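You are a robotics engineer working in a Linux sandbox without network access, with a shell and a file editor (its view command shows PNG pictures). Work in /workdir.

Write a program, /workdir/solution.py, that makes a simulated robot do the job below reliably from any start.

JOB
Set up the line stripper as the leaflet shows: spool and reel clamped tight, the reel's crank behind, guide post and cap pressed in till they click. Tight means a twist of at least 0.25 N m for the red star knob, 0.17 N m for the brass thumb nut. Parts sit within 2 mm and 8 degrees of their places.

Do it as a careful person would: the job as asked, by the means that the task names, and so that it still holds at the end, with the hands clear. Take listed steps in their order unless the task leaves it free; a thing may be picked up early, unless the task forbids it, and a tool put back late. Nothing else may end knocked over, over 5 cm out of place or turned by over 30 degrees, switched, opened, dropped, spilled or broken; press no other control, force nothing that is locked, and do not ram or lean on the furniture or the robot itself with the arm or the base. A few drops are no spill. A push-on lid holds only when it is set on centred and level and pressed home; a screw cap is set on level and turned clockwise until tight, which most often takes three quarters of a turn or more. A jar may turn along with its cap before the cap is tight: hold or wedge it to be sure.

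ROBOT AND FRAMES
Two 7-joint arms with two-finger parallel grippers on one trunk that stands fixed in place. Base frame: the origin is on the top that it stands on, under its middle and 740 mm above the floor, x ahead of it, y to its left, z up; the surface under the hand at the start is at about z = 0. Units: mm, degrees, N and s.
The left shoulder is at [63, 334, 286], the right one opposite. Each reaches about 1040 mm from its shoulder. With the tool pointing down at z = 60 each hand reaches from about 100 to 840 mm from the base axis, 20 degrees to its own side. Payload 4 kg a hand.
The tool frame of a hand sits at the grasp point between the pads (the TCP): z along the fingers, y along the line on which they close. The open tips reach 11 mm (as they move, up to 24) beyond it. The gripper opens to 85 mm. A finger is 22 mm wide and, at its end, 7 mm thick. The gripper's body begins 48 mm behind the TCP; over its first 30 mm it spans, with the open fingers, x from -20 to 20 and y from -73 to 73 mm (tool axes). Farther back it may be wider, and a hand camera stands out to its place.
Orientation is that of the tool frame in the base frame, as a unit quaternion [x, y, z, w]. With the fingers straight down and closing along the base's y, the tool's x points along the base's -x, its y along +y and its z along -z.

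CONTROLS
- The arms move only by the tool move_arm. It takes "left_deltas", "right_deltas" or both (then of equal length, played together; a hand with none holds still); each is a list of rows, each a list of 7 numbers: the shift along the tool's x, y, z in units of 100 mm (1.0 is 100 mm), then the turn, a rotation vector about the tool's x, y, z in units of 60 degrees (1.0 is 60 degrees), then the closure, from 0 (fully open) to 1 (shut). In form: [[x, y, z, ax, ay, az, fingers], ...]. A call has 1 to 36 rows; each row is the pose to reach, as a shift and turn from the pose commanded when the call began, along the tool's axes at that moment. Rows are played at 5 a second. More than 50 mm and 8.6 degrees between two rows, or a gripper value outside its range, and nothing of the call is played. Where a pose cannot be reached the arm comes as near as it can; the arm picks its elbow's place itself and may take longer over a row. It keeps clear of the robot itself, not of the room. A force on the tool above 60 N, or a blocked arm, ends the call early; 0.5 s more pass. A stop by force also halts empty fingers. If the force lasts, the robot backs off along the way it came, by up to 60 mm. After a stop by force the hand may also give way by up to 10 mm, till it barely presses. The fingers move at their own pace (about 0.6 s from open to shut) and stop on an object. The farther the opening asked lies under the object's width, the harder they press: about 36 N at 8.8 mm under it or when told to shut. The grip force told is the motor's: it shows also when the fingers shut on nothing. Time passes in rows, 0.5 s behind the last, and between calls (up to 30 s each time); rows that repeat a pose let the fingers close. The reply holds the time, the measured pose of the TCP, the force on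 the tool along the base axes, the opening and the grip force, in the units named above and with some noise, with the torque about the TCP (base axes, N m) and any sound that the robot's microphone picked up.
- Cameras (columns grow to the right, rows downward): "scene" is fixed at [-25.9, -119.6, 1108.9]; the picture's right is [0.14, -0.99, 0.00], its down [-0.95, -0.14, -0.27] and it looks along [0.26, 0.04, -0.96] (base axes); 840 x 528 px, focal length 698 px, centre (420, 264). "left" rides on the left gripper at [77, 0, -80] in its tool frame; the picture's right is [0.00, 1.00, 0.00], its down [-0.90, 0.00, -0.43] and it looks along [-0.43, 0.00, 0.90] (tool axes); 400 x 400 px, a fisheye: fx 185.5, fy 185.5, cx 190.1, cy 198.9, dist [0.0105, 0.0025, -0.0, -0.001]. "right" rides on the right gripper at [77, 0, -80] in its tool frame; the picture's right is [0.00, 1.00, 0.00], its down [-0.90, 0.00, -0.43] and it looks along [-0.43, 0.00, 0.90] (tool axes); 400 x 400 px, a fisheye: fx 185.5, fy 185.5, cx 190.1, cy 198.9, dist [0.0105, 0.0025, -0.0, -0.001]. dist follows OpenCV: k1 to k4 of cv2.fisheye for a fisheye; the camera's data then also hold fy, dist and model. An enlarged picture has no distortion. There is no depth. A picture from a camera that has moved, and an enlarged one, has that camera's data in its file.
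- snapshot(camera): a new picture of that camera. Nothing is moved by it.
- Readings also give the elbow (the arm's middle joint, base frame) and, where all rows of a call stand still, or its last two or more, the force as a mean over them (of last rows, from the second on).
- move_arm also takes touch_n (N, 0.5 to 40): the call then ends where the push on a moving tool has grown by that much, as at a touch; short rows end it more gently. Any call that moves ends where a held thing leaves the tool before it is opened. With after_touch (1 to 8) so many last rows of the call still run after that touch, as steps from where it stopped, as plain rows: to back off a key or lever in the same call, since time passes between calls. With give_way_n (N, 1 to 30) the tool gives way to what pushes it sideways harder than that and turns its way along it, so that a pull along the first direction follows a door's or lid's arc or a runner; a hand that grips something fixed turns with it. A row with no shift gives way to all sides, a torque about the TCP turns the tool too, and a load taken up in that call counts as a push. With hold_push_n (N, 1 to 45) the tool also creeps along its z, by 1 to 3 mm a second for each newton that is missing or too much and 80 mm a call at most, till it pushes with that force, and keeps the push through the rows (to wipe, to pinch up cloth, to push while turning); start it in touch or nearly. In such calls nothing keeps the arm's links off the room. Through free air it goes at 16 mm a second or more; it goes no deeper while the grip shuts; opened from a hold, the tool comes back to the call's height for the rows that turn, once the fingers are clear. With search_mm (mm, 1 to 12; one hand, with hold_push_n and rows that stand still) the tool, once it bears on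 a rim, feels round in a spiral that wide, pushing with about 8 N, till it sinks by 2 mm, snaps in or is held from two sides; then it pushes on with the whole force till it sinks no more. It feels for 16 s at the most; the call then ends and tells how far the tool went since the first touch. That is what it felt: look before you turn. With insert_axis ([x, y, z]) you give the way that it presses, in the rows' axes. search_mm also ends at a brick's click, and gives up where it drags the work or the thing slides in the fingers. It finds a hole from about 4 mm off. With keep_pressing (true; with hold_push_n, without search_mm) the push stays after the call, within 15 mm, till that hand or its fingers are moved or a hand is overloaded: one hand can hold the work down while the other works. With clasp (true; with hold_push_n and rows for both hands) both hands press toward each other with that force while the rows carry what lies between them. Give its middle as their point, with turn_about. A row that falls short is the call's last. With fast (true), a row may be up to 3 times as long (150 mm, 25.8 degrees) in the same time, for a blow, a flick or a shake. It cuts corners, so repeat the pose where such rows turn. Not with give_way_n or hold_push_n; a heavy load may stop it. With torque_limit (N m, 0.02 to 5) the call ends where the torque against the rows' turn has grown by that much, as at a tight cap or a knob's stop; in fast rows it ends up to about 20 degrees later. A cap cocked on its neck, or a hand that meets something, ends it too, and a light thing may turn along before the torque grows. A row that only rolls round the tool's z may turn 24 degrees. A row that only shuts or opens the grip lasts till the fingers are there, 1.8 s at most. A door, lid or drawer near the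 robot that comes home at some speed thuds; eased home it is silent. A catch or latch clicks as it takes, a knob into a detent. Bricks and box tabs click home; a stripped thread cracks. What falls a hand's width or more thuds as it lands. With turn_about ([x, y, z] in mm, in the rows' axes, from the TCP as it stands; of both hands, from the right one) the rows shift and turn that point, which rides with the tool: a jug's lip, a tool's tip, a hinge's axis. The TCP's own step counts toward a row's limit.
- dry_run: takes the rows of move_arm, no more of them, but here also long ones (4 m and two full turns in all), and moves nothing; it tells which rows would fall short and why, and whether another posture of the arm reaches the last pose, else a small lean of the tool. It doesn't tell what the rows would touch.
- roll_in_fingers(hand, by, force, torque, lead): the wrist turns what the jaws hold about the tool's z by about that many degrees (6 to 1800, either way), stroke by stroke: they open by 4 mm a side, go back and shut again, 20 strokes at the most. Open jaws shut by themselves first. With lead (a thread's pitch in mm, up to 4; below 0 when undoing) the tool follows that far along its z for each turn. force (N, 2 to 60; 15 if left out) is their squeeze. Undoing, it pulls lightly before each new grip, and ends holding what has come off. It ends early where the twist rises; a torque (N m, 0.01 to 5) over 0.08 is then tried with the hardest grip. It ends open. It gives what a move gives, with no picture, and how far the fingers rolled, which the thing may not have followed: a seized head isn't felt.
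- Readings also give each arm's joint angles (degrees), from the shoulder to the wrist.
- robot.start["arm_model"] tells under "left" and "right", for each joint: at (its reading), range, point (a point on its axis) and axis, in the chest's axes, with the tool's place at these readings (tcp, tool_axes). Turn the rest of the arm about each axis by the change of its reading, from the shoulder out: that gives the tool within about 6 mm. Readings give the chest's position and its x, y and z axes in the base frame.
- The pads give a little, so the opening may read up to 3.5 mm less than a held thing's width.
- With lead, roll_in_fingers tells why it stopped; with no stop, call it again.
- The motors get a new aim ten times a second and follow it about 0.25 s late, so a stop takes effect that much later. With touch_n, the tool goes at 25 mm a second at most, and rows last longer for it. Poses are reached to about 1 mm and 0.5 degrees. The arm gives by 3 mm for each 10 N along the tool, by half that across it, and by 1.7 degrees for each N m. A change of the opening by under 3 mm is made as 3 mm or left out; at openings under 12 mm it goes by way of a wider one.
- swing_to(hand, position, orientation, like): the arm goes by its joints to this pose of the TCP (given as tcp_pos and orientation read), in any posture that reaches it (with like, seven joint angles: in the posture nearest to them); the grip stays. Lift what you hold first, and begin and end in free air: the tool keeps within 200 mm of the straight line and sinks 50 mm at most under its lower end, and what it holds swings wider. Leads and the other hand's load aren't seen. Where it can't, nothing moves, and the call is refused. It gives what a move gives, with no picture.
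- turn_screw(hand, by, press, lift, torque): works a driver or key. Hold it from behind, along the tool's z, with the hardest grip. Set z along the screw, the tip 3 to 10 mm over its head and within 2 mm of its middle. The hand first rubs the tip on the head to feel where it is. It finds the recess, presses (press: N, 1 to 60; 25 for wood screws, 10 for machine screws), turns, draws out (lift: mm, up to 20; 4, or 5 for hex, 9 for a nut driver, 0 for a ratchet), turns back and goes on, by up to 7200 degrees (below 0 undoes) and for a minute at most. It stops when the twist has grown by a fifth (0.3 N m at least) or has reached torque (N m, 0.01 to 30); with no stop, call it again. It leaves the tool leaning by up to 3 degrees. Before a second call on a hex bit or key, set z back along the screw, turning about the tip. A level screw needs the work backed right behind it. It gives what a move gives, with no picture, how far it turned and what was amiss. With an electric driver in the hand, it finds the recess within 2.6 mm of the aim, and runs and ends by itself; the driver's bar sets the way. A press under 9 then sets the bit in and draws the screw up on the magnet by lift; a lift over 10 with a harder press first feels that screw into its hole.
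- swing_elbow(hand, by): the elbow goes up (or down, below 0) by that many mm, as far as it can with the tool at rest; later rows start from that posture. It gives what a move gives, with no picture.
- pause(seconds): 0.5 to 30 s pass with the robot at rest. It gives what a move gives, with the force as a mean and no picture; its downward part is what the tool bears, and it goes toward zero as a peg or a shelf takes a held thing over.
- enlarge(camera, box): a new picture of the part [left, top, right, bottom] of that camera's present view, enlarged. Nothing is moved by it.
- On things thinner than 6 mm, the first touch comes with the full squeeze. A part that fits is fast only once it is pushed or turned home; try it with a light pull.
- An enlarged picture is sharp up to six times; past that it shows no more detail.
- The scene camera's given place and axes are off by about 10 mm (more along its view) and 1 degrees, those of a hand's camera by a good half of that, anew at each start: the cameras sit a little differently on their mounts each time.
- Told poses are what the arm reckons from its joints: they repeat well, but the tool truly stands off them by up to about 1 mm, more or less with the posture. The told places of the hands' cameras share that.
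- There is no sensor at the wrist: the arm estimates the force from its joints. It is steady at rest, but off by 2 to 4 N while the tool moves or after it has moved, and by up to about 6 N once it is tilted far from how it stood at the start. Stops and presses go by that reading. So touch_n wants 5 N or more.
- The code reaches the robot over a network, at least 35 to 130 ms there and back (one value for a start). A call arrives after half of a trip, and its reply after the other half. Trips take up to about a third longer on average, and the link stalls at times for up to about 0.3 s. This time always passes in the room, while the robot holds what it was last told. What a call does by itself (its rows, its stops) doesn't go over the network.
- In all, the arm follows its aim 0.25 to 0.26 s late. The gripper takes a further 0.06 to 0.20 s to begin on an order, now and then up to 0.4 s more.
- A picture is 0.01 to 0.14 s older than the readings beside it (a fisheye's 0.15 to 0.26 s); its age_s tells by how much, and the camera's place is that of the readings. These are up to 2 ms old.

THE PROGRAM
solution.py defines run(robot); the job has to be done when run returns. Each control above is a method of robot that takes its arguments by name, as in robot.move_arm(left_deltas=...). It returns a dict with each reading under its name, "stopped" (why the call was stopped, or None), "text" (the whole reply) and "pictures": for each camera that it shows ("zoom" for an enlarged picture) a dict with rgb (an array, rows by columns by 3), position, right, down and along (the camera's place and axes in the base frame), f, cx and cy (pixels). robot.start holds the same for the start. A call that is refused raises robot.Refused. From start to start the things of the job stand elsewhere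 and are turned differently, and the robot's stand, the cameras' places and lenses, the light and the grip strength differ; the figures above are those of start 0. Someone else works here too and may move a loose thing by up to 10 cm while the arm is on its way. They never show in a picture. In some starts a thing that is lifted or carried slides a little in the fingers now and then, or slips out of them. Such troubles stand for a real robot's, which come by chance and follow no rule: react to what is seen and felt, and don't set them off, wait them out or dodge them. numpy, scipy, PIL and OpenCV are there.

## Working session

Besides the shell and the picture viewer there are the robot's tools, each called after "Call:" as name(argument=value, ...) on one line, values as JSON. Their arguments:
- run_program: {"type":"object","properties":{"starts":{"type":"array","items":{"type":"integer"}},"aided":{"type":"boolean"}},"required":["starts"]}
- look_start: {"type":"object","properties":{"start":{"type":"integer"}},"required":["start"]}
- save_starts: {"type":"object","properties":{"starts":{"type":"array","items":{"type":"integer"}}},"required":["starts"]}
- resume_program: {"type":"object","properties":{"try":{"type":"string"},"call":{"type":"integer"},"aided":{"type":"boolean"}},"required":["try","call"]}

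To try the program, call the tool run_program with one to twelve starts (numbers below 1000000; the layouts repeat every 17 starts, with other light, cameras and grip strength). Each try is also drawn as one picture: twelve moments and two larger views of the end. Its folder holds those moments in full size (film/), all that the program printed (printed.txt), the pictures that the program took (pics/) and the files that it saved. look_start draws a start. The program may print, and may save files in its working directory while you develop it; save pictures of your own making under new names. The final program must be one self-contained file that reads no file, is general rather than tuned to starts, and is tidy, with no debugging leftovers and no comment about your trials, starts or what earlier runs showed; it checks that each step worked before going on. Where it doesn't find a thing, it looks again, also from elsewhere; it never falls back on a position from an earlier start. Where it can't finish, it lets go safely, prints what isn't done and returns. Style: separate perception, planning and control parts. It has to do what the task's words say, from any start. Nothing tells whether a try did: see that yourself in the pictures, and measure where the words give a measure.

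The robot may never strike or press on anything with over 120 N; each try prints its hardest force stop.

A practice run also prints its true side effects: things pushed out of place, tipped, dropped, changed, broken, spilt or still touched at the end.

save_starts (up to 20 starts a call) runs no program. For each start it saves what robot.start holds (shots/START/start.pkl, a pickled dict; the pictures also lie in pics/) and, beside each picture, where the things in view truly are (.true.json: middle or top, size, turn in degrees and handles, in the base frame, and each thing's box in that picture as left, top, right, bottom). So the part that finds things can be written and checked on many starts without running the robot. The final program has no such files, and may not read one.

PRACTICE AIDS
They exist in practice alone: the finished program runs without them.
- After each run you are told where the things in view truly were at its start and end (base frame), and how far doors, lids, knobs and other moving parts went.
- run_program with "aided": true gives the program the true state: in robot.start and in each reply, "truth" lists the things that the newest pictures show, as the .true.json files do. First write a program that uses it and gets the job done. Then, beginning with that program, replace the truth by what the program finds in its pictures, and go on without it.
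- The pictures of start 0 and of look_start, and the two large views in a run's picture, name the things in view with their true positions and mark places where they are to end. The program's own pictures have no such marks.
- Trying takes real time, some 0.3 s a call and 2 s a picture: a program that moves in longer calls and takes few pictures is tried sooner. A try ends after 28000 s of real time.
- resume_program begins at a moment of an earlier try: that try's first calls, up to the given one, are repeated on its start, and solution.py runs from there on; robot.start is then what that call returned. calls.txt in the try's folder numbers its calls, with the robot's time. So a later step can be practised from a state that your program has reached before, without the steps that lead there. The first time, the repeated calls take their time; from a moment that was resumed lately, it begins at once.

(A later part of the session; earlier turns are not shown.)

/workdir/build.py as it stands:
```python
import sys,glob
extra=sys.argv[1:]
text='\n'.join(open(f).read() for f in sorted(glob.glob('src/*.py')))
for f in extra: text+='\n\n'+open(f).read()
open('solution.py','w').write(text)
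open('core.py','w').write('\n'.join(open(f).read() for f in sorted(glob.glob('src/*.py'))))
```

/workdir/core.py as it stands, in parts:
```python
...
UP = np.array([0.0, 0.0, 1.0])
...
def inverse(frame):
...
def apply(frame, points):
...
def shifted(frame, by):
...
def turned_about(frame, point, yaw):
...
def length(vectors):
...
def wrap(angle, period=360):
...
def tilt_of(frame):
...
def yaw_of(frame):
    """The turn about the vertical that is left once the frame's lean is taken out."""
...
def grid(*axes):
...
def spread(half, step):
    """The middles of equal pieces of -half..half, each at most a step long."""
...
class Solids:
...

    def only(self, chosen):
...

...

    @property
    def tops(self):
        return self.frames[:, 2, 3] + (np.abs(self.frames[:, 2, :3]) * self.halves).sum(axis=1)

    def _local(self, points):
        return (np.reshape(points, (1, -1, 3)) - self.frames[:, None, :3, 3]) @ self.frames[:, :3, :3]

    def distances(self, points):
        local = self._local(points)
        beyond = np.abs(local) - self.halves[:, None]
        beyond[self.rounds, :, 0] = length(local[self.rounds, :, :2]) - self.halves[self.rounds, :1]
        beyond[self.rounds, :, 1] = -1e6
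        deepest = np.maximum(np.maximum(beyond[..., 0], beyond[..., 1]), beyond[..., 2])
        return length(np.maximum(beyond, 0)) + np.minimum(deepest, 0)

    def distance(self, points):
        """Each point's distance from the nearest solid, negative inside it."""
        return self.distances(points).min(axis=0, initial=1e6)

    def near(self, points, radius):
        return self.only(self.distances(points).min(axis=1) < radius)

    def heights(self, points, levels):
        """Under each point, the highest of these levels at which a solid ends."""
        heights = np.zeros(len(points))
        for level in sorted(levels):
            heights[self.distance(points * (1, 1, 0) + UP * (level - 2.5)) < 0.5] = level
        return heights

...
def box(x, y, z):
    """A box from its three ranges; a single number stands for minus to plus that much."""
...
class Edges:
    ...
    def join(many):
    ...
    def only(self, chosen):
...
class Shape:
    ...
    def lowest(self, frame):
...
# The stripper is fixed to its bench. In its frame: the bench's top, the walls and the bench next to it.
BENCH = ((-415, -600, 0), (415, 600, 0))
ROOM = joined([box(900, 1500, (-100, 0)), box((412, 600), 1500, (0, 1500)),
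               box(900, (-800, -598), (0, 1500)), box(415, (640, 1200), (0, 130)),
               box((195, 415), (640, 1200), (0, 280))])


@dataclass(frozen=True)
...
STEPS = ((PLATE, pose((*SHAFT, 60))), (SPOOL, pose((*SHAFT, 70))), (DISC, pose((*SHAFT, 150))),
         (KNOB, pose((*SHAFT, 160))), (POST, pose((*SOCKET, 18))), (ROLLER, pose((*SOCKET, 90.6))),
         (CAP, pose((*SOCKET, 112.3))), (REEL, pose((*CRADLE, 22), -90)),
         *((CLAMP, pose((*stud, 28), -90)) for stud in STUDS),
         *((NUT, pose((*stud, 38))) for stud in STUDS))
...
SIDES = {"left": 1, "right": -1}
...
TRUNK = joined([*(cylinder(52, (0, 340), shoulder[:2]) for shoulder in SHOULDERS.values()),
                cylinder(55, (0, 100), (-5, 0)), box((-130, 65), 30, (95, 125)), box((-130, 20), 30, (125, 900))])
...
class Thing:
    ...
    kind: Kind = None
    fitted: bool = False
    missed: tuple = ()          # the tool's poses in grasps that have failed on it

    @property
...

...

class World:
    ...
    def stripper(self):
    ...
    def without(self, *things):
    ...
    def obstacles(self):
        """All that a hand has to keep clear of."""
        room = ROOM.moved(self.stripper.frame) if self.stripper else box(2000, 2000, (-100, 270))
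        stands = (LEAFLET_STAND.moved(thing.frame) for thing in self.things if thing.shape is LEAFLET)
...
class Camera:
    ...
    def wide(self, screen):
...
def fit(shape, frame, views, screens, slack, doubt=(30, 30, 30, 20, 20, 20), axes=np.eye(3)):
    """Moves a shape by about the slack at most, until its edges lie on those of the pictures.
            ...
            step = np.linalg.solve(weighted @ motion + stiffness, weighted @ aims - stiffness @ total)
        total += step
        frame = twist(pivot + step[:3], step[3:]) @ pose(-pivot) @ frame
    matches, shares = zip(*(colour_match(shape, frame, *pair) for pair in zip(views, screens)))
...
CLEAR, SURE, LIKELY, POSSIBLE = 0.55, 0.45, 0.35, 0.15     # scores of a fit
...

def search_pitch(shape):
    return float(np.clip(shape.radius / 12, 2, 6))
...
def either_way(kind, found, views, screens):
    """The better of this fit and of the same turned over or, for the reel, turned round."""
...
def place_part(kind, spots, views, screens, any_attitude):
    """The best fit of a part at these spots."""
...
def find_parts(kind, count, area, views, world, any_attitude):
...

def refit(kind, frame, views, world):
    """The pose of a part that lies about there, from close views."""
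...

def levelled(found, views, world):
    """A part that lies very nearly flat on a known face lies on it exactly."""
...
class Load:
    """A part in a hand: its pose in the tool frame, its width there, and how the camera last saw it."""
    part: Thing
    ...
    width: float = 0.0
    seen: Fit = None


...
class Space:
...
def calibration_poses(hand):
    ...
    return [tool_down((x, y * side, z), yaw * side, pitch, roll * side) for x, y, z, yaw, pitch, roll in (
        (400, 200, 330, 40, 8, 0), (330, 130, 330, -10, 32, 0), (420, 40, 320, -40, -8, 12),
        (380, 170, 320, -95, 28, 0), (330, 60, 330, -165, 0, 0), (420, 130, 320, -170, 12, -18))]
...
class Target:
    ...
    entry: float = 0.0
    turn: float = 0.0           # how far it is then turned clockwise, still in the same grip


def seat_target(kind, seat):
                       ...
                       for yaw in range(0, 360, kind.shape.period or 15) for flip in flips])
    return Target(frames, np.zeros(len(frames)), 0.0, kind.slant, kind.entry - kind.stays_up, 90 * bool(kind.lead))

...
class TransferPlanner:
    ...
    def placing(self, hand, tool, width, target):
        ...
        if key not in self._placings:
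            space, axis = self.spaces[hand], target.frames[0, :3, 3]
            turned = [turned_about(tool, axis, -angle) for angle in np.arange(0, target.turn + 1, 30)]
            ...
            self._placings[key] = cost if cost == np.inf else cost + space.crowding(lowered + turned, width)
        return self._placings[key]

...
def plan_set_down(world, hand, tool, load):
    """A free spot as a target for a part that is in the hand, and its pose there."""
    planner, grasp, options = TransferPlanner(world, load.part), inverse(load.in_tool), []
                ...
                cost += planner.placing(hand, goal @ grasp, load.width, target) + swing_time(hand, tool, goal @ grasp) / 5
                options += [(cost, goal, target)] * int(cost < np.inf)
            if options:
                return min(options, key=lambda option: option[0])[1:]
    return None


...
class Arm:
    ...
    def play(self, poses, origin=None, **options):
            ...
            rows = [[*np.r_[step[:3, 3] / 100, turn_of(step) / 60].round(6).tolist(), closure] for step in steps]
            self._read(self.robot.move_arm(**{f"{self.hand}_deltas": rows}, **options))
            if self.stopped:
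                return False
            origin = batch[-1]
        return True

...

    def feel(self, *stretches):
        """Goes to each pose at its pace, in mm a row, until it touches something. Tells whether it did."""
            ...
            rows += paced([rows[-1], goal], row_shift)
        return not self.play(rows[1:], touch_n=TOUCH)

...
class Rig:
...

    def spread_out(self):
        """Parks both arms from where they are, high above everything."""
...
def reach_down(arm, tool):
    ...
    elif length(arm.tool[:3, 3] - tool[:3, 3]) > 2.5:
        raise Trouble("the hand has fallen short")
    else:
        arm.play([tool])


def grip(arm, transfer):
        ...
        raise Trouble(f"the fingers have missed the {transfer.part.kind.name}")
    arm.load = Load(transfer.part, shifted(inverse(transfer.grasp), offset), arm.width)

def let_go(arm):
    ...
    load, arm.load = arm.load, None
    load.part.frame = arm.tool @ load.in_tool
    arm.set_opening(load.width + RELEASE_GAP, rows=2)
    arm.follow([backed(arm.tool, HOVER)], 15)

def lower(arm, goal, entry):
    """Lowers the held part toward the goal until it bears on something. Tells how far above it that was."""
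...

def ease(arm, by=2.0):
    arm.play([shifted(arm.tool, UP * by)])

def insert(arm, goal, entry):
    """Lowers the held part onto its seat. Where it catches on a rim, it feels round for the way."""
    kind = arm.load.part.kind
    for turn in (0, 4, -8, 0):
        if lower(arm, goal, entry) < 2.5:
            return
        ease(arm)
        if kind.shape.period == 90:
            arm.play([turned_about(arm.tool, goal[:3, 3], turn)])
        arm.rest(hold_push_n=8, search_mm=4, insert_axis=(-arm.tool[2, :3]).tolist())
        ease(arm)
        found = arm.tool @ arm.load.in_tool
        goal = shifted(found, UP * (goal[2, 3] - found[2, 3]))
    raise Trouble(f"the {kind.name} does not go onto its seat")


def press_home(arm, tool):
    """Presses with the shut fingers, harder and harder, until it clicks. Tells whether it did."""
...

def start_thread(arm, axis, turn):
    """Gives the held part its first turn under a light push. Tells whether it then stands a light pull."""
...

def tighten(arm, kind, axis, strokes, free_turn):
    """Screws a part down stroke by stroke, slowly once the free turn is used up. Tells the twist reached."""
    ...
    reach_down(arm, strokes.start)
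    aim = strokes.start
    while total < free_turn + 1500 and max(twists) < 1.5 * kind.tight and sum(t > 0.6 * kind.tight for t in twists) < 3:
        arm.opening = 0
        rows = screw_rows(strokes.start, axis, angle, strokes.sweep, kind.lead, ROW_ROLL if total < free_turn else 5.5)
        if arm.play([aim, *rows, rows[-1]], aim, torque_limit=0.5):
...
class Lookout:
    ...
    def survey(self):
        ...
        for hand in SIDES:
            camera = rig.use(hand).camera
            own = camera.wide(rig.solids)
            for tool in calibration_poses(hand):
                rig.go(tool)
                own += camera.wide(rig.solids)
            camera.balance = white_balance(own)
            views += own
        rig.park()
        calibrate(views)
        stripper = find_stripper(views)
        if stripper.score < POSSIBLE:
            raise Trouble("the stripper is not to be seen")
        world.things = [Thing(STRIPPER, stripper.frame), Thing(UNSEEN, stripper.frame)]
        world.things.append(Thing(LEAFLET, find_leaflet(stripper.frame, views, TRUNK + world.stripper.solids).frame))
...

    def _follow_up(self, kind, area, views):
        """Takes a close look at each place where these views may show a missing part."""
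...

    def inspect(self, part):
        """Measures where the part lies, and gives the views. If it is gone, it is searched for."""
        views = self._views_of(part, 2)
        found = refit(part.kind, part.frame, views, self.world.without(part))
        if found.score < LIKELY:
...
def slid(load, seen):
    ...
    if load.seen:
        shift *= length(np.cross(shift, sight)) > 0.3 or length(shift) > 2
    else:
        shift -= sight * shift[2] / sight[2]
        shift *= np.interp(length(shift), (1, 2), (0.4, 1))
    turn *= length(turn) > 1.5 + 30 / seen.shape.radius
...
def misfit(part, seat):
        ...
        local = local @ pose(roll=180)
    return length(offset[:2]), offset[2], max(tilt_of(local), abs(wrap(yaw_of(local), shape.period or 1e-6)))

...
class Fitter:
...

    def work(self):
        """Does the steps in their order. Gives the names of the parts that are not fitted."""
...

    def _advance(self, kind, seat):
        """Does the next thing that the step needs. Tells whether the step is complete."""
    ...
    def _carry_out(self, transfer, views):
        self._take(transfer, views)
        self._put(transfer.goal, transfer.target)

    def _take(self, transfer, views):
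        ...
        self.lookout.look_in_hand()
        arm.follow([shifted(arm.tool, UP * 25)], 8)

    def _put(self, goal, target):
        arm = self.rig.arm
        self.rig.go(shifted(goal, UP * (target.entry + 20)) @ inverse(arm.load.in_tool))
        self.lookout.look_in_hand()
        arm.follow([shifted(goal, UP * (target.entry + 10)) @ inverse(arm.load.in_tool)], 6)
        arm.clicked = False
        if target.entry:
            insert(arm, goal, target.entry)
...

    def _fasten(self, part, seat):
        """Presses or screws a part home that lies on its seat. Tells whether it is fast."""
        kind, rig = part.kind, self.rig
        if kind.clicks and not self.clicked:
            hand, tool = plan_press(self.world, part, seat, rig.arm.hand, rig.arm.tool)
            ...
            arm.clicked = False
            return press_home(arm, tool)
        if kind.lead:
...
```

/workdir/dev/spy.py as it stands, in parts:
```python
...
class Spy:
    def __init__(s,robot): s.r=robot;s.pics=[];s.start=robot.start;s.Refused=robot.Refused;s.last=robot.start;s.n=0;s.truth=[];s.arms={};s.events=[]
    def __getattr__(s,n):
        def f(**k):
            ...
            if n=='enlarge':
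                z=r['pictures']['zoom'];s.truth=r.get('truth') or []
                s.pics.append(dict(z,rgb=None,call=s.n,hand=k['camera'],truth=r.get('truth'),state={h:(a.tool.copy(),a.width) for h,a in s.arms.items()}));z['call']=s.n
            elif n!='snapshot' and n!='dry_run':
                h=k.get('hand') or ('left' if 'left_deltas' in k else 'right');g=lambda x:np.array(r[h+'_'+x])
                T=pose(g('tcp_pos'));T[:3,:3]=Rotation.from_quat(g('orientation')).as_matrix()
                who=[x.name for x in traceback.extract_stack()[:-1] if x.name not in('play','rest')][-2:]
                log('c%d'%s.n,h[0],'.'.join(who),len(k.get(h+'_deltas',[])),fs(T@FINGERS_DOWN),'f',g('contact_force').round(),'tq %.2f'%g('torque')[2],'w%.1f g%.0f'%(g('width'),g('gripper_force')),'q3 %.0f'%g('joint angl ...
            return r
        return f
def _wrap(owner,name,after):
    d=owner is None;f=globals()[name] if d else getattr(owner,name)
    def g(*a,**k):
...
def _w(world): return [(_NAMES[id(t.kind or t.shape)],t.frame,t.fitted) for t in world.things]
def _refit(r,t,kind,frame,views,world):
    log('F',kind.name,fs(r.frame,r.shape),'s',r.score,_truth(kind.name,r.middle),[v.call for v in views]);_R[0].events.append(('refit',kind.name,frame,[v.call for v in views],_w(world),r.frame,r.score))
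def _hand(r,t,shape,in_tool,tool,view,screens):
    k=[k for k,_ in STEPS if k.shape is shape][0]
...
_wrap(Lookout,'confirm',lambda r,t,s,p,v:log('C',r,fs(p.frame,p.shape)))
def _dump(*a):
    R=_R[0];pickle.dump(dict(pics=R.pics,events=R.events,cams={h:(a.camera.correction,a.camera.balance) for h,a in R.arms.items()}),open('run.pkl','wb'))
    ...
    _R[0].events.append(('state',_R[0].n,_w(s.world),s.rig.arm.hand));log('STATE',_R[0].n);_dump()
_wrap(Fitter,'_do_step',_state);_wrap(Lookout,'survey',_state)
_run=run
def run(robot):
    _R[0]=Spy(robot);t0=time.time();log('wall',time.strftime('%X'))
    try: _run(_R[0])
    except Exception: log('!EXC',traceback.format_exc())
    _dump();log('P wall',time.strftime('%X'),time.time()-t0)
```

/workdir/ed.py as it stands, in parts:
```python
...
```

```bash
cd /workdir && grep -v "go.swing\|go.follow" runs/017_start10/log.txt | cut -c1-170 | awk '/disc is fitted/{f=1} f' | sed 's/stopped in row [0-9]* (left hand): the//' | head -75
```

```text
394 P The black clamp disc is fitted.
407 F red star knob [105.7 506.4 8. ] y16.8 t0.0 s 0.72 truth [106. 506. 8.] y-163.0 t0 [200, 203]
407 T red star knob 0s left 23 o53.5 [106.8 511.1 27.9] y76.8 t15.0 -> [287.5 259.7 196.9] y60.1 t15.0
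409 c204 l _take.set_opening 1 [161. 486.4 121.1] y-20.0 t19.9 f [-1. 0. 2.] tq 0.03 w53.6 g0 q3 0 
412 C True [105.9 506.4 8. ] y16.8 t0.0
417 c207 l reach_down.feel 21 [107.8 511.3 27.9] y77.0 t14.7 f [-1. 0. 2.] tq 0.12 w53.6 g0 q3 2 
418 c208 l grip.reach_down 1 [106.2 510.7 28. ] y77.0 t15.2 f [-2. 0. 1.] tq 0.13 w53.6 g0 q3 2 
419 c209 l grip.set_opening 2 [106.3 510.8 27.9] y77.0 t15.2 f [-2. 0. 2.] tq 0.12 w39.6 g39 q3 2 
419 H red star knob d [-1.6 0.2 2.1] [0. 1.2 0.1] s 0.70 at [105. 504.5 6.4] truth [105. 506. 8.] y-163.0 t0 210
420 c211 l _take.follow 5 [106.6 511.7 52.7] y76.9 t15.2 f [-0. -0. 0.] tq -0.13 w39.6 g39 q3 3 
427 H red star knob d [0.6 0. -2.9] [-0. -1.2 -0.2] s 0.72 at [285.1 254.6 199.8] truth [286. 256. 202.] y-180.0 t1 215
428 c216 l _put.follow 4 [286.5 258.2 206.4] y60.3 t14.8 f [-0. 0. 2.] tq 0.12 w39.6 g38 q3 -8 
432 c217 l lower.feel 18 [286.8 258. 193.9] y59.8 t15.4 f [-2. -1. 3.] tq 0.18 w39.6 g39 q3 -8 STOP  force on the tool changed by as muc
433 c218 l _put.ease 1 [286.6 257.8 196.2] y59.6 t15.2 f [-1. -0. 0.] tq 0.10 w39.6 g39 q3 -8 
436 c219 l _put.start_thread 12 [287.7 253.7 195.2] y-30.3 t15.4 f [-0. -1. 2.] tq 0.01 w39.6 g39 q3 -22 
437 c220 l _put.start_thread 4 [287.8 253.7 200.9] y-30.1 t15.4 f [-1. -0. 0.] tq 0.08 w39.6 g39 q3 -22 
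439 c221 l _put.start_thread 3 [287.5 253.8 196.1] y-30.2 t15.4 f [0. 1. 2.] tq 0.21 w39.6 g39 q3 -22 
439 P thread holds False
440 c222 l let_go.set_opening 2 [287.5 253.9 196.2] y-30.2 t14.9 f [-0. 0. 2.] tq 0.17 w46.5 g0 q3 -22 
446 F red star knob [285.1 254.8 177.6] y-90.0 t1.3 s 0.69 truth [285. 255. 177.] y90.0 t0 [225, 227]
446 T red star knob 1s left 14 o53.5 [285. 255.1 194.1] y90.0 t1.3 -> [285.1 255.5 193.5] y60.1 t0.0
447 c228 l _take.set_opening 1 [295. 198.5 291.6] y-80.0 t19.9 f [-3. -0. 1.] tq -0.12 w53.1 g0 q3 -4 
455 C True [285.1 255.1 177.1] y-90.0 t1.2
460 c231 l reach_down.feel 21 [285. 255.3 193.1] y90.0 t1.5 f [-0. -0. 2.] tq 0.24 w53.1 g0 q3 -1 
461 c232 l grip.reach_down 1 [284.7 255.6 194.2] y90.0 t1.1 f [-1. -0. 2.] tq 0.27 w53.1 g0 q3 -1 
462 c233 l grip.set_opening 2 [284.9 255.6 194.3] y90.0 t1.2 f [-1. -0. 2.] tq 0.27 w39.6 g38 q3 -1 
462 H red star knob d [-1. 0.6 2.1] [0. 1.8 -0.1] s 0.69 at [285.5 254. 175.1] truth [285. 255. 177.] y90.0 t0 234
464 c235 l _take.follow 5 [284.9 255.3 219.2] y90.0 t1.2 f [-2. -1. -0.] tq 0.12 w39.6 g38 q3 -1 
466 H red star knob d [0.1 -0.3 0.1] [-0. -0.4 -0.1] s 0.73 at [284.6 254.1 196.9] truth [285. 255. 199.] y60.0 t1 237
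467 c238 l _put.follow 3 [285. 255.2 205.6] y60.2 t0.1 f [-2. 0. 1.] tq -0.03 w39.6 g39 q3 -1 
470 c239 l lower.feel 18 [285.1 255.2 194.5] y60.3 t0.3 f [-1. -1. 2.] tq -0.10 w39.6 g38 q3 -1 STOP  force on the tool changed by as mu
471 c240 l _put.ease 1 [285.4 255.2 196.4] y60.1 t0.3 f [-2. -0. 1.] tq -0.11 w39.6 g38 q3 -1 
474 c241 l _put.start_thread 12 [285.5 255.2 196.2] y-30.0 t0.5 f [-1. -3. 0.] tq 0.14 w39.6 g39 q3 -1 
476 c242 l _put.start_thread 4 [285. 255.7 200.8] y-29.9 t0.5 f [-2. -1. -0.] tq 0.01 w39.6 g39 q3 -1 
477 c243 l _put.start_thread 3 [284.8 255.8 196.8] y-29.9 t0.5 f [-2. -1. 1.] tq 0.10 w39.6 g38 q3 -1 
477 P thread holds False
478 c244 l let_go.set_opening 2 [284.8 255.8 196.8] y-29.9 t0.5 f [-2. -1. 2.] tq 0.10 w46.5 g0 q3 -1 
483 F red star knob [284.8 255.3 176.6] y149.4 t1.1 s 0.72 truth [285. 255. 177.] y-30.0 t0 [247, 249]
483 T red star knob 0s left 14 o53.5 [284.6 255.6 193.1] y-30.6 t1.1 -> [285.1 255.5 193.5] y-59.9 t0.0
485 c250 l _take.set_opening 1 [294.9 198.7 292.8] y-80.0 t19.8 f [-1. 1. 2.] tq 0.12 w53.1 g0 q3 -4 
487 C True [284.8 255. 176.8] y149.7 t1.1
491 c253 l reach_down.feel 21 [284.8 255.2 193.3] y-30.5 t1.1 f [-1. 2. 0.] tq 0.06 w53.1 g0 q3 0 
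492 c254 l grip.reach_down 1 [285.2 255.2 193.4] y-30.5 t1.1 f [-1. 2. 1.] tq 0.06 w53.1 g0 q3 0 
494 c255 l grip.set_opening 2 [285. 254.9 193.5] y-30.4 t1.2 f [-1. 2. 1.] tq 0.04 w39.6 g38 q3 0 
494 H red star knob d [-1. -0.3 1.7] [0. 0.9 -0.4] s 0.65 at [284.1 255.5 175.1] truth [285. 255. 177.] y-30.0 t0 256
495 c257 l _take.follow 5 [284.6 255.3 218.8] y-30.4 t1.1 f [-2. -0. -2.] tq 0.05 w39.6 g39 q3 0 
498 H red star knob d [-0.4 0.4 0.3] [0. -0.5 -0.1] s 0.64 at [284. 256.3 196.9] truth [285. 255. 199.] y-60.0 t1 259
499 c260 l _put.follow 3 [285. 256. 205.9] y-59.8 t0.1 f [-3. -0. 4.] tq -0.02 w39.6 g38 q3 0 
502 c261 l lower.feel 18 [285.4 254.9 193.4] y-59.8 t0.6 f [0. 1. 4.] tq 0.06 w39.6 g39 q3 1 STOP  force on the tool changed by as much 
503 c262 l _put.ease 1 [285.4 255.1 195.2] y-59.8 t0.2 f [-1. -3. 2.] tq 0.01 w39.6 g38 q3 0 
506 c263 l _put.start_thread 12 [285.2 254.6 194.8] y-149.7 t0.1 f [-2. -0. 1.] tq 0.11 w39.6 g38 q3 0 
507 c264 l _put.start_thread 4 [285. 254.8 200. ] y-149.7 t0.1 f [-2. -1. -0.] tq 0.11 w39.6 g39 q3 0 
508 c265 l _put.start_thread 3 [285.3 254.6 195.9] y-149.7 t0.1 f [-2. -2. 2.] tq 0.10 w39.6 g39 q3 0 
508 P thread holds False
510 c266 l let_go.set_opening 2 [285.4 254.6 196. ] y-150.2 t0.1 f [-1. -2. 2.] tq 0.08 w47.1 g0 q3 0 
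514 F red star knob [285.3 255.7 176.8] y30.8 t0.3 s 0.68 truth [285. 255. 177.] y-149.0 t0 [269, 271]
514 T red star knob 1s left 14 o53.5 [285.3 255.8 193.3] y90.8 t0.3 -> [285.1 255.5 193.5] y60.1 t0.0
516 c272 l _take.set_opening 1 [382. 289.7 297. ] y-160.1 t19.9 f [-1. -1. 3.] tq 0.04 w53.1 g0 q3 2 
531 C True [285.4 255.7 176.8] y30.9 t0.3
535 c275 l reach_down.feel 21 [284.2 256.2 193. ] y90.8 t0.1 f [-2. -0. 1.] tq -0.04 w53.1 g0 q3 -3 
536 c276 l grip.reach_down 1 [286.1 255.4 193.4] y90.8 t0.8 f [-2. -0. 1.] tq -0.03 w53.1 g0 q3 -3 
538 c277 l grip.set_opening 2 [285. 255.5 192.9] y90.8 t0.9 f [-4. 0. 2.] tq -0.02 w39.6 g39 q3 -3 
538 H red star knob d [-2.1 0.4 1.3] [-0. -0.7 0.2] s 0.74 at [285.3 253.8 174.9] truth [285. 255. 177.] y-149.0 t0 278
539 c279 l _take.follow 5 [286.2 255.2 218.7] y90.8 t0.8 f [-1. 0. 0.] tq 0.06 w39.6 g39 q3 -3 
542 H red star knob d [0.4 -0.2 0.7] [-0. 0. -0.1] s 0.72 at [284.5 254.1 196.8] truth [285. 255. 199.] y-180.0 t1 281
543 c282 l _put.follow 3 [285.6 255.8 206.5] y60.1 t0.4 f [-2. 0. 3.] tq 0.11 w39.6 g39 q3 -2 
546 c283 l lower.feel 18 [285.2 255.5 193.1] y60.2 t0.3 f [-2. -2. 3.] tq 0.05 w39.6 g38 q3 -2 STOP  force on the tool changed by as muc
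547 c284 l _put.ease 1 [285.2 255.5 193.1] y60.3 t0.3 f [1. 1. -7.] tq 0.08 w39.6 g39 q3 -2 
550 c285 l _put.start_thread 12 [285.3 254.6 192.8] y-29.7 t0.5 f [2. -2. -4.] tq 0.10 w39.6 g39 q3 -2 
551 c286 l _put.start_thread 4 [285.3 254.5 192.8] y-29.9 t0.6 f [6. -3. -18.] tq 0.06 w39.6 g39 q3 -2 
552 c287 l _put.start_thread 3 [285.3 254.5 192.8] y-29.9 t0.6 f [3. -2. -7.] tq 0.06 w39.6 g39 q3 -2 
552 P thread holds True
554 c288 l let_go.set_opening 2 [285.3 254.5 192.8] y-29.9 t0.6 f [-1. -0. 2.] tq 0.11 w47.1 g0 q3 -2 
559 F red star knob [285. 254.9 176.4] y-89.9 t1.1 s 0.67 truth [285. 255. 177.] y90.0 t0 [291, 293]
559 T red star knob 1s left 14 o53.5 [284.9 255.2 192.9] y90.1 t1.1 -> [285.1 255.5 193.5] y60.1 t0.0
```

```bash
cd /workdir
cat > tmp/e.py <<'EOF'
from ed import F
F('a').rep('''            heights[self.distance(points * (1, 1, 0) + UP * (level - 2.5)) < 0.5] = level
''','''            ending = self.only(np.abs(self.tops - level) < 0.9)
            heights[ending.distance(points * (1, 1, 0) + UP * (level - 2.5)) < 0.5] = level
''')
F('b').rep('BENCH = ((-415, -600, 0)','BENCH = ((-300, -600, 0)').rep('''               box((195, 415), (640, 1200), (0, 280))])
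''','''               box((195, 415), (640, 1200), (0, 280))])
UNKNOWN_ROOM = box(2000, 2000, (-100, 270)) + box(900, (-800, -440), (0, 1500))
''').rep("if self.stripper else box(2000, 2000, (-100, 270))","if self.stripper else UNKNOWN_ROOM").rep('''    fitted: bool = False
''','''    fitted: bool = False
    handled: bool = False       # it was set down by a hand, so it is known which way up it is
''')
F('e').rep("(330, 130, 330, -10, 32, 0)","(410, 140, 320, -10, 28, 0)")
F('d').cut('def refit(','def levelled(','''def refit(part, views, world):
    """The pose of a part that lies about where it is thought to, from close views."""
    shape, frame, screens = part.shape, part.frame, world.without(part).screens
    found = fit(shape, frame, views, screens, 4)
    if not (part.handled and found.score >= SURE):
        found = either_way(part.kind, found, views, screens)
        if found.score < CLEAR:
            offsets = spread(8 + 0.3 * shape.radius, search_pitch(shape))
            spots = grid(offsets, offsets, (-6, 0, 6)) + (*apply(frame, shape.heart)[:2], shape.lowest(frame))
            found = max(found, place_part(part.kind, spots, views, screens, True))
    return levelled(found, views, world.without(part))


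''').rep('''        total += step
''','''        if not shape.period:
            step[3:] -= frame[:3, 2] * (step[3:] @ frame[:3, 2])
        total += step
''')
F('f').rep('''    turn: float = 0.0           # how far it is then turned clockwise, still in the same grip
''','').rep(", kind.entry - kind.stays_up, 90 * bool(kind.lead))",", kind.entry - kind.stays_up)").cut('''            space, axis = self.spaces[hand]''','''        return self._placings[key]''','''            space = self.spaces[hand]
            lowered = [shifted(tool, UP * rise) for rise in np.linspace(target.entry + 20, 0, 4)]
            cost = space.crowding([backed(tool, back) for back in PLACE_BACKS], width + RELEASE_GAP)
            self._placings[key] = cost if cost == np.inf else cost + space.crowding(lowered, width)
''')
g=F('g')
g.rep('''            self._read(self.robot.move_arm(**{f"{self.hand}_deltas": rows}, **options))
''','''            try:
                self._read(self.robot.move_arm(**{f"{self.hand}_deltas": rows}, **options))
            except self.robot.Refused as refusal:
                raise Trouble(f"the {self.hand} arm cannot move so: {refusal}") from refusal
''')
g.rep('''    def feel(self, *stretches):''','''    def feel(self, *stretches, touch=TOUCH):''').rep("touch_n=TOUCH)","touch_n=touch)")
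g.rep('''    def spread_out(self):''','''    @property
    def clicked(self):
        """Whether a click was heard since a part was last taken up."""
        return any(arm.clicked for arm in self.arms.values())

    def forget_clicks(self):
        for arm in self.arms.values():
            arm.clicked = False

    def spread_out(self):''')
g.rep('''        raise Trouble("the hand has fallen short")
    else:
        arm.play([tool])
''','''        raise Trouble("the hand has fallen short")
''')
g.rep('''    load.part.frame = arm.tool @ load.in_tool
''','''    load.part.frame, load.part.handled = arm.tool @ load.in_tool, True
''')
g.rep('''def lower(arm''','''def lift(arm, height):
    """Raises the held part. One that does not come along is left where it is."""
    if arm.feel((shifted(arm.tool, UP * min(height, 8)), 2.5), (shifted(arm.tool, UP * height), 5), touch=16):
        let_go(arm)
        raise Trouble("the part is caught")


def lower(arm''')
g.cut('def ease(','def press_home','''def insert(arm, goal, entry):
    """Lowers the held part onto its seat. Where it catches on a rim, it feels round for the way.
    Tells whether it got there."""
    for turn in (4, -8):
        if lower(arm, goal, entry) < 2.5:
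            return True
        arm.rest(hold_push_n=8, search_mm=4, insert_axis=(-arm.tool[2, :3]).tolist())
        eased = turned_about(shifted(arm.tool, UP * 2.5), goal[:3, 3], turn * (arm.load.part.shape.period == 90))
        arm.play([eased])
        found = eased @ arm.load.in_tool
        goal = shifted(found, UP * (goal[2, 3] - found[2, 3]))
    return lower(arm, goal, entry) < 2.5


''')
g.cut('def start_thread','def tighten')
g.rep('''        rows = screw_rows(strokes.start, axis, angle, strokes.sweep,''','''        rows = screw_rows(pushing, axis, angle, strokes.sweep,''').rep('''    aim = strokes.start
''','''    aim, pushing = strokes.start, shifted(strokes.start, -UP)
''')
h=F('h')
h.rep('''            for tool in calibration_poses(hand):
                rig.go(tool)
                own += camera.wide(rig.solids)
''','''            for tool in calibration_poses(hand):
                if self._try_to_go(tool):
                    own += camera.wide(rig.solids)
''')
h.rep('''                rig.use(hand)
                try:
                    rig.go(options[hand][1])
                    return True
                except Trouble as trouble:
                    print(trouble)
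        return False
''','''                rig.use(hand)
                if self._try_to_go(options[hand][1]):
                    return True
        return False

    def _try_to_go(self, tool):
        try:
            self.rig.go(tool)
        except Trouble as trouble:
            print(f"A view is left out: {trouble}.")
            return False
        return True
''')
h.cut('    def _follow_up','    def search','''    def _look_for(self, kind, frame):
        """Takes a close look at where a missing part may lie."""
        part = Thing(kind.shape, frame, kind)
        self.world.things.append(part)
        try:
            found = refit(part, self._views_of(part, 3), self.world)
        finally:
            self.world.things.remove(part)
        if found.score >= SURE:
            self.world.things.append(Thing(kind.shape, found.frame, kind))

    def _follow_up(self, kind, area, views):
        """Goes to each place where these views may show a missing part."""
        for found in find_parts(kind, 4, area, views, self.world, True)[:4] if self.missing(kind) else []:
            if self.missing(kind) and found.score >= POSSIBLE:
                self._look_for(kind, found.frame)

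''')
h.cut('    def search','    def inspect','''    def search(self, kind):
        """Looks all over the bench for a missing part."""
        missing, views = self.missing(kind), []
        for offset in ((40, 50, 0), (-60, -60, 0)):
            if self.missing(kind) == missing:
                views += self._sweep(offset)
                self._follow_up(kind, self._bench, views)

    def lose(self, part):
        """Looks for a part round where it was last, then at that very place once more, then everywhere."""
        self.world.things.remove(part)
        kind, around, views = part.kind, part.middle * (1, 1, 0), []
        missing = self.missing(kind)
        for _ in range(3):
            if self._go_to_see(around, 100, 400, SIDES, TRUNK, [view.eye for view in views[::2]]):
                views += self.rig.arm.camera.wide(self.rig.solids)
        self._follow_up(kind, np.clip([around - 250, around + 250], *self._bench), views)
        if self.missing(kind) == missing:
            self._look_for(kind, part.frame)
        if self.missing(kind) == missing:
            self.search(kind)

''')
h.rep("refit(part.kind, part.frame, views, self.world.without(part))","refit(part, views, self.world)")
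h.rep("shift *= np.interp(length(shift), (1, 2), (0.4, 1))","shift *= np.interp(length(shift), (1.5, 3), (0.3, 1))")
h.rep("shift *= length(np.cross(shift, sight)) > 0.3 or length(shift) > 2","shift *= length(np.cross(shift, sight)) > 0.6 or length(shift) > 3")
h.rep('''    return length(offset[:2]), offset[2], max(tilt_of(local), abs(wrap(yaw_of(local), shape.period or 1e-6)))''','''    turned = wrap(yaw_of(local), shape.period) if shape.period and not part.kind.lead else 0
    return length(offset[:2]), offset[2], max(tilt_of(local), abs(turned))''')
h.cut('    def work(self)','    def _advance','''    @property
    def undone(self):
        return [kind.name for kind, _ in STEPS[sum(thing.fitted for thing in self.world.things):]]

    def work(self):
        """Does the steps in their order."""
        self.lookout.survey()
        for kind, seat in STEPS:
            self._do_step(kind, self.world.stripper.frame @ seat)
            print(f"The {kind.name} is fitted.")

    def stand_back(self):
        self._free_hand()
        self.rig.park()

    def _do_step(self, kind, seat):
        for _ in range(ATTEMPTS):
            try:
                self._free_hand()
                if self._advance(kind, seat):
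                    return
            except Trouble as trouble:
                print(f"Trying again: {trouble}.")
        raise Trouble(f"the {kind.name} cannot be fitted")

''')
h.cut('''        arm.follow([shifted(arm.tool, UP * 25)], 8)''','    def _fasten','''        lift(arm, 25)
        self.rig.forget_clicks()

    def _put(self, goal, target):
        arm, above = self.rig.arm, shifted(goal, UP * (target.entry + 20))
        self.rig.go(above @ inverse(arm.load.in_tool))
        for _ in range(2):
            self.lookout.look_in_hand()
            arm.follow([shifted(above, -UP * 10) @ inverse(arm.load.in_tool)], 6)
            if insert(arm, goal, target.entry) if target.entry else lower(arm, goal, 0) < 8:
                return let_go(arm)
            lift(arm, (above - arm.tool @ arm.load.in_tool)[2, 3])
        raise Trouble(f"the {arm.load.part.kind.name} does not go down")

    def _free_hand(self):
        """After a trouble: sets down what the hand still holds, or looks for what it has lost."""
        arm = self.rig.arm
        if not arm.load:
            return
        load, part = arm.load, arm.load.part
        part.frame = arm.tool @ load.in_tool
        try:
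            arm.rest()
            self._put(*plan_set_down(self.world, arm.hand, arm.tool, load))
        except Dropped:
            arm.load, part.frame = None, arm.tool @ load.in_tool
            arm.set_opening(load.width + RELEASE_GAP)
            arm.follow([drawn_in(arm.hand, shifted(arm.tool, UP * 60))], 15)
            self.lookout.lose(part)

''')
h.rep("if kind.clicks and not self.clicked:","if kind.clicks and not rig.clicked:").rep('''            arm.clicked = False
            return press_home''','''            return press_home''')
h.cut('def run(robot)','','''def run(robot):
    fitter = Fitter(robot)
    for action in (fitter.work, fitter.stand_back):
        try:
            action()
        except Trouble as trouble:
            print(f"Stopped: {trouble}.")
    print(f"Not fitted: {', '.join(fitter.undone)}." if fitter.undone else "The stripper is set up.")
''')
# set-down falls back on the place where the part was taken from
F('e').rep('''    """A part in a hand: its pose in the tool frame, its width there, and how the camera last saw it."""''','''    """A part in a hand: its pose in the tool frame, its width there, where it lay, and how the camera last saw it."""''').rep('''    seen: Fit = None
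''','''    origin: np.ndarray = None
    seen: Fit = None
''')
F('g').rep("offset), arm.width)","offset), arm.width, transfer.part.frame)")
F('f').rep('''    """A free spot as a target for a part that is in the hand, and its pose there."""''','''    """A pose on a free spot for a part that is in the hand; else the one that it was taken from."""''').rep('''                options += [(cost, goal, target)] * int(cost < np.inf)
            if options:
                return min(options, key=lambda option: option[0])[1:]
    return None
''','''                options += [(cost, goal)] * int(cost < np.inf)
            if options:
                return min(options, key=lambda option: option[0])[1]
    return load.origin
''')
F('h').rep("self._put(*plan_set_down(self.world, arm.hand, arm.tool, load))","self._put(plan_set_down(self.world, arm.hand, arm.tool, load))").rep("self._put(transfer.goal, transfer.target)","self._put(transfer.goal, transfer.target.entry)").rep("def _put(self, goal, target):","def _put(self, goal, entry=0.0):").rep("(target.entry + 20)","(entry + 20)").rep("insert(arm, goal, target.entry) if target.entry else","insert(arm, goal, entry) if entry else")
s=F('dev/spy.py')
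s.cut('def _refit(','def _hand','''def _refit(r,t,part,views,world):
    kind=part.kind
    log('F',kind.name,fs(r.frame,r.shape),'s',r.score,_truth(kind.name,r.middle),[v.call for v in views]);_R[0].events.append(('refit',kind.name,part.frame,[v.call for v in views],_w(world.without(part)),r.frame,r.score,part.handled))
''')
s.rep('''s.truth=r.get('truth') or []
''','''s.truth=r.get('truth') or []
                for t in s.truth:
                    c=np.array(t['centre']);old=s.known.setdefault(t['name'],[]);many={'parts board':3,'black foot clamp':2,'brass thumb nut':2}.get(t['name'],1)
                    d=[length(c-o) for o in old]
                    if not d or min(d)>4 and len(old)<many: old.append(c)
                    elif min(d)>4:
                        same=[np.array(u['centre']) for u in s.truth if u['name']==t['name']]
                        i=min(range(len(old)),key=lambda i:d[i]+1e4*any(length(u-old[i])<4 for u in same))
                        if t['name']!=s.held: log('M',t['name'],old[i],c)
                        old[i]=c
''').rep("s.events=[]","s.events=[];s.known={};s.held=None")
s.rep("def _dump(","_wrap(None,'grip',lambda r,t,a,tr:setattr(_R[0],'held',tr.part.kind.name))\ndef _dump(")
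s.rep('''_wrap(Fitter,'_do_step',_state)''','''_ds=Fitter._do_step
def _ds2(s,*a):
    try: _ds(s,*a)
    except Exception:
        log('!FAILED',traceback.format_exc()[-600:]);s._free_hand()
Fitter._do_step=_ds2;ATTEMPTS=6
_wrap(Fitter,'_do_step',_state)''')
EOF
PYTHONPATH=. python3 tmp/e.py && python3 build.py dev/spy.py && python3 -c "import core"
```

```text
(no output)
```

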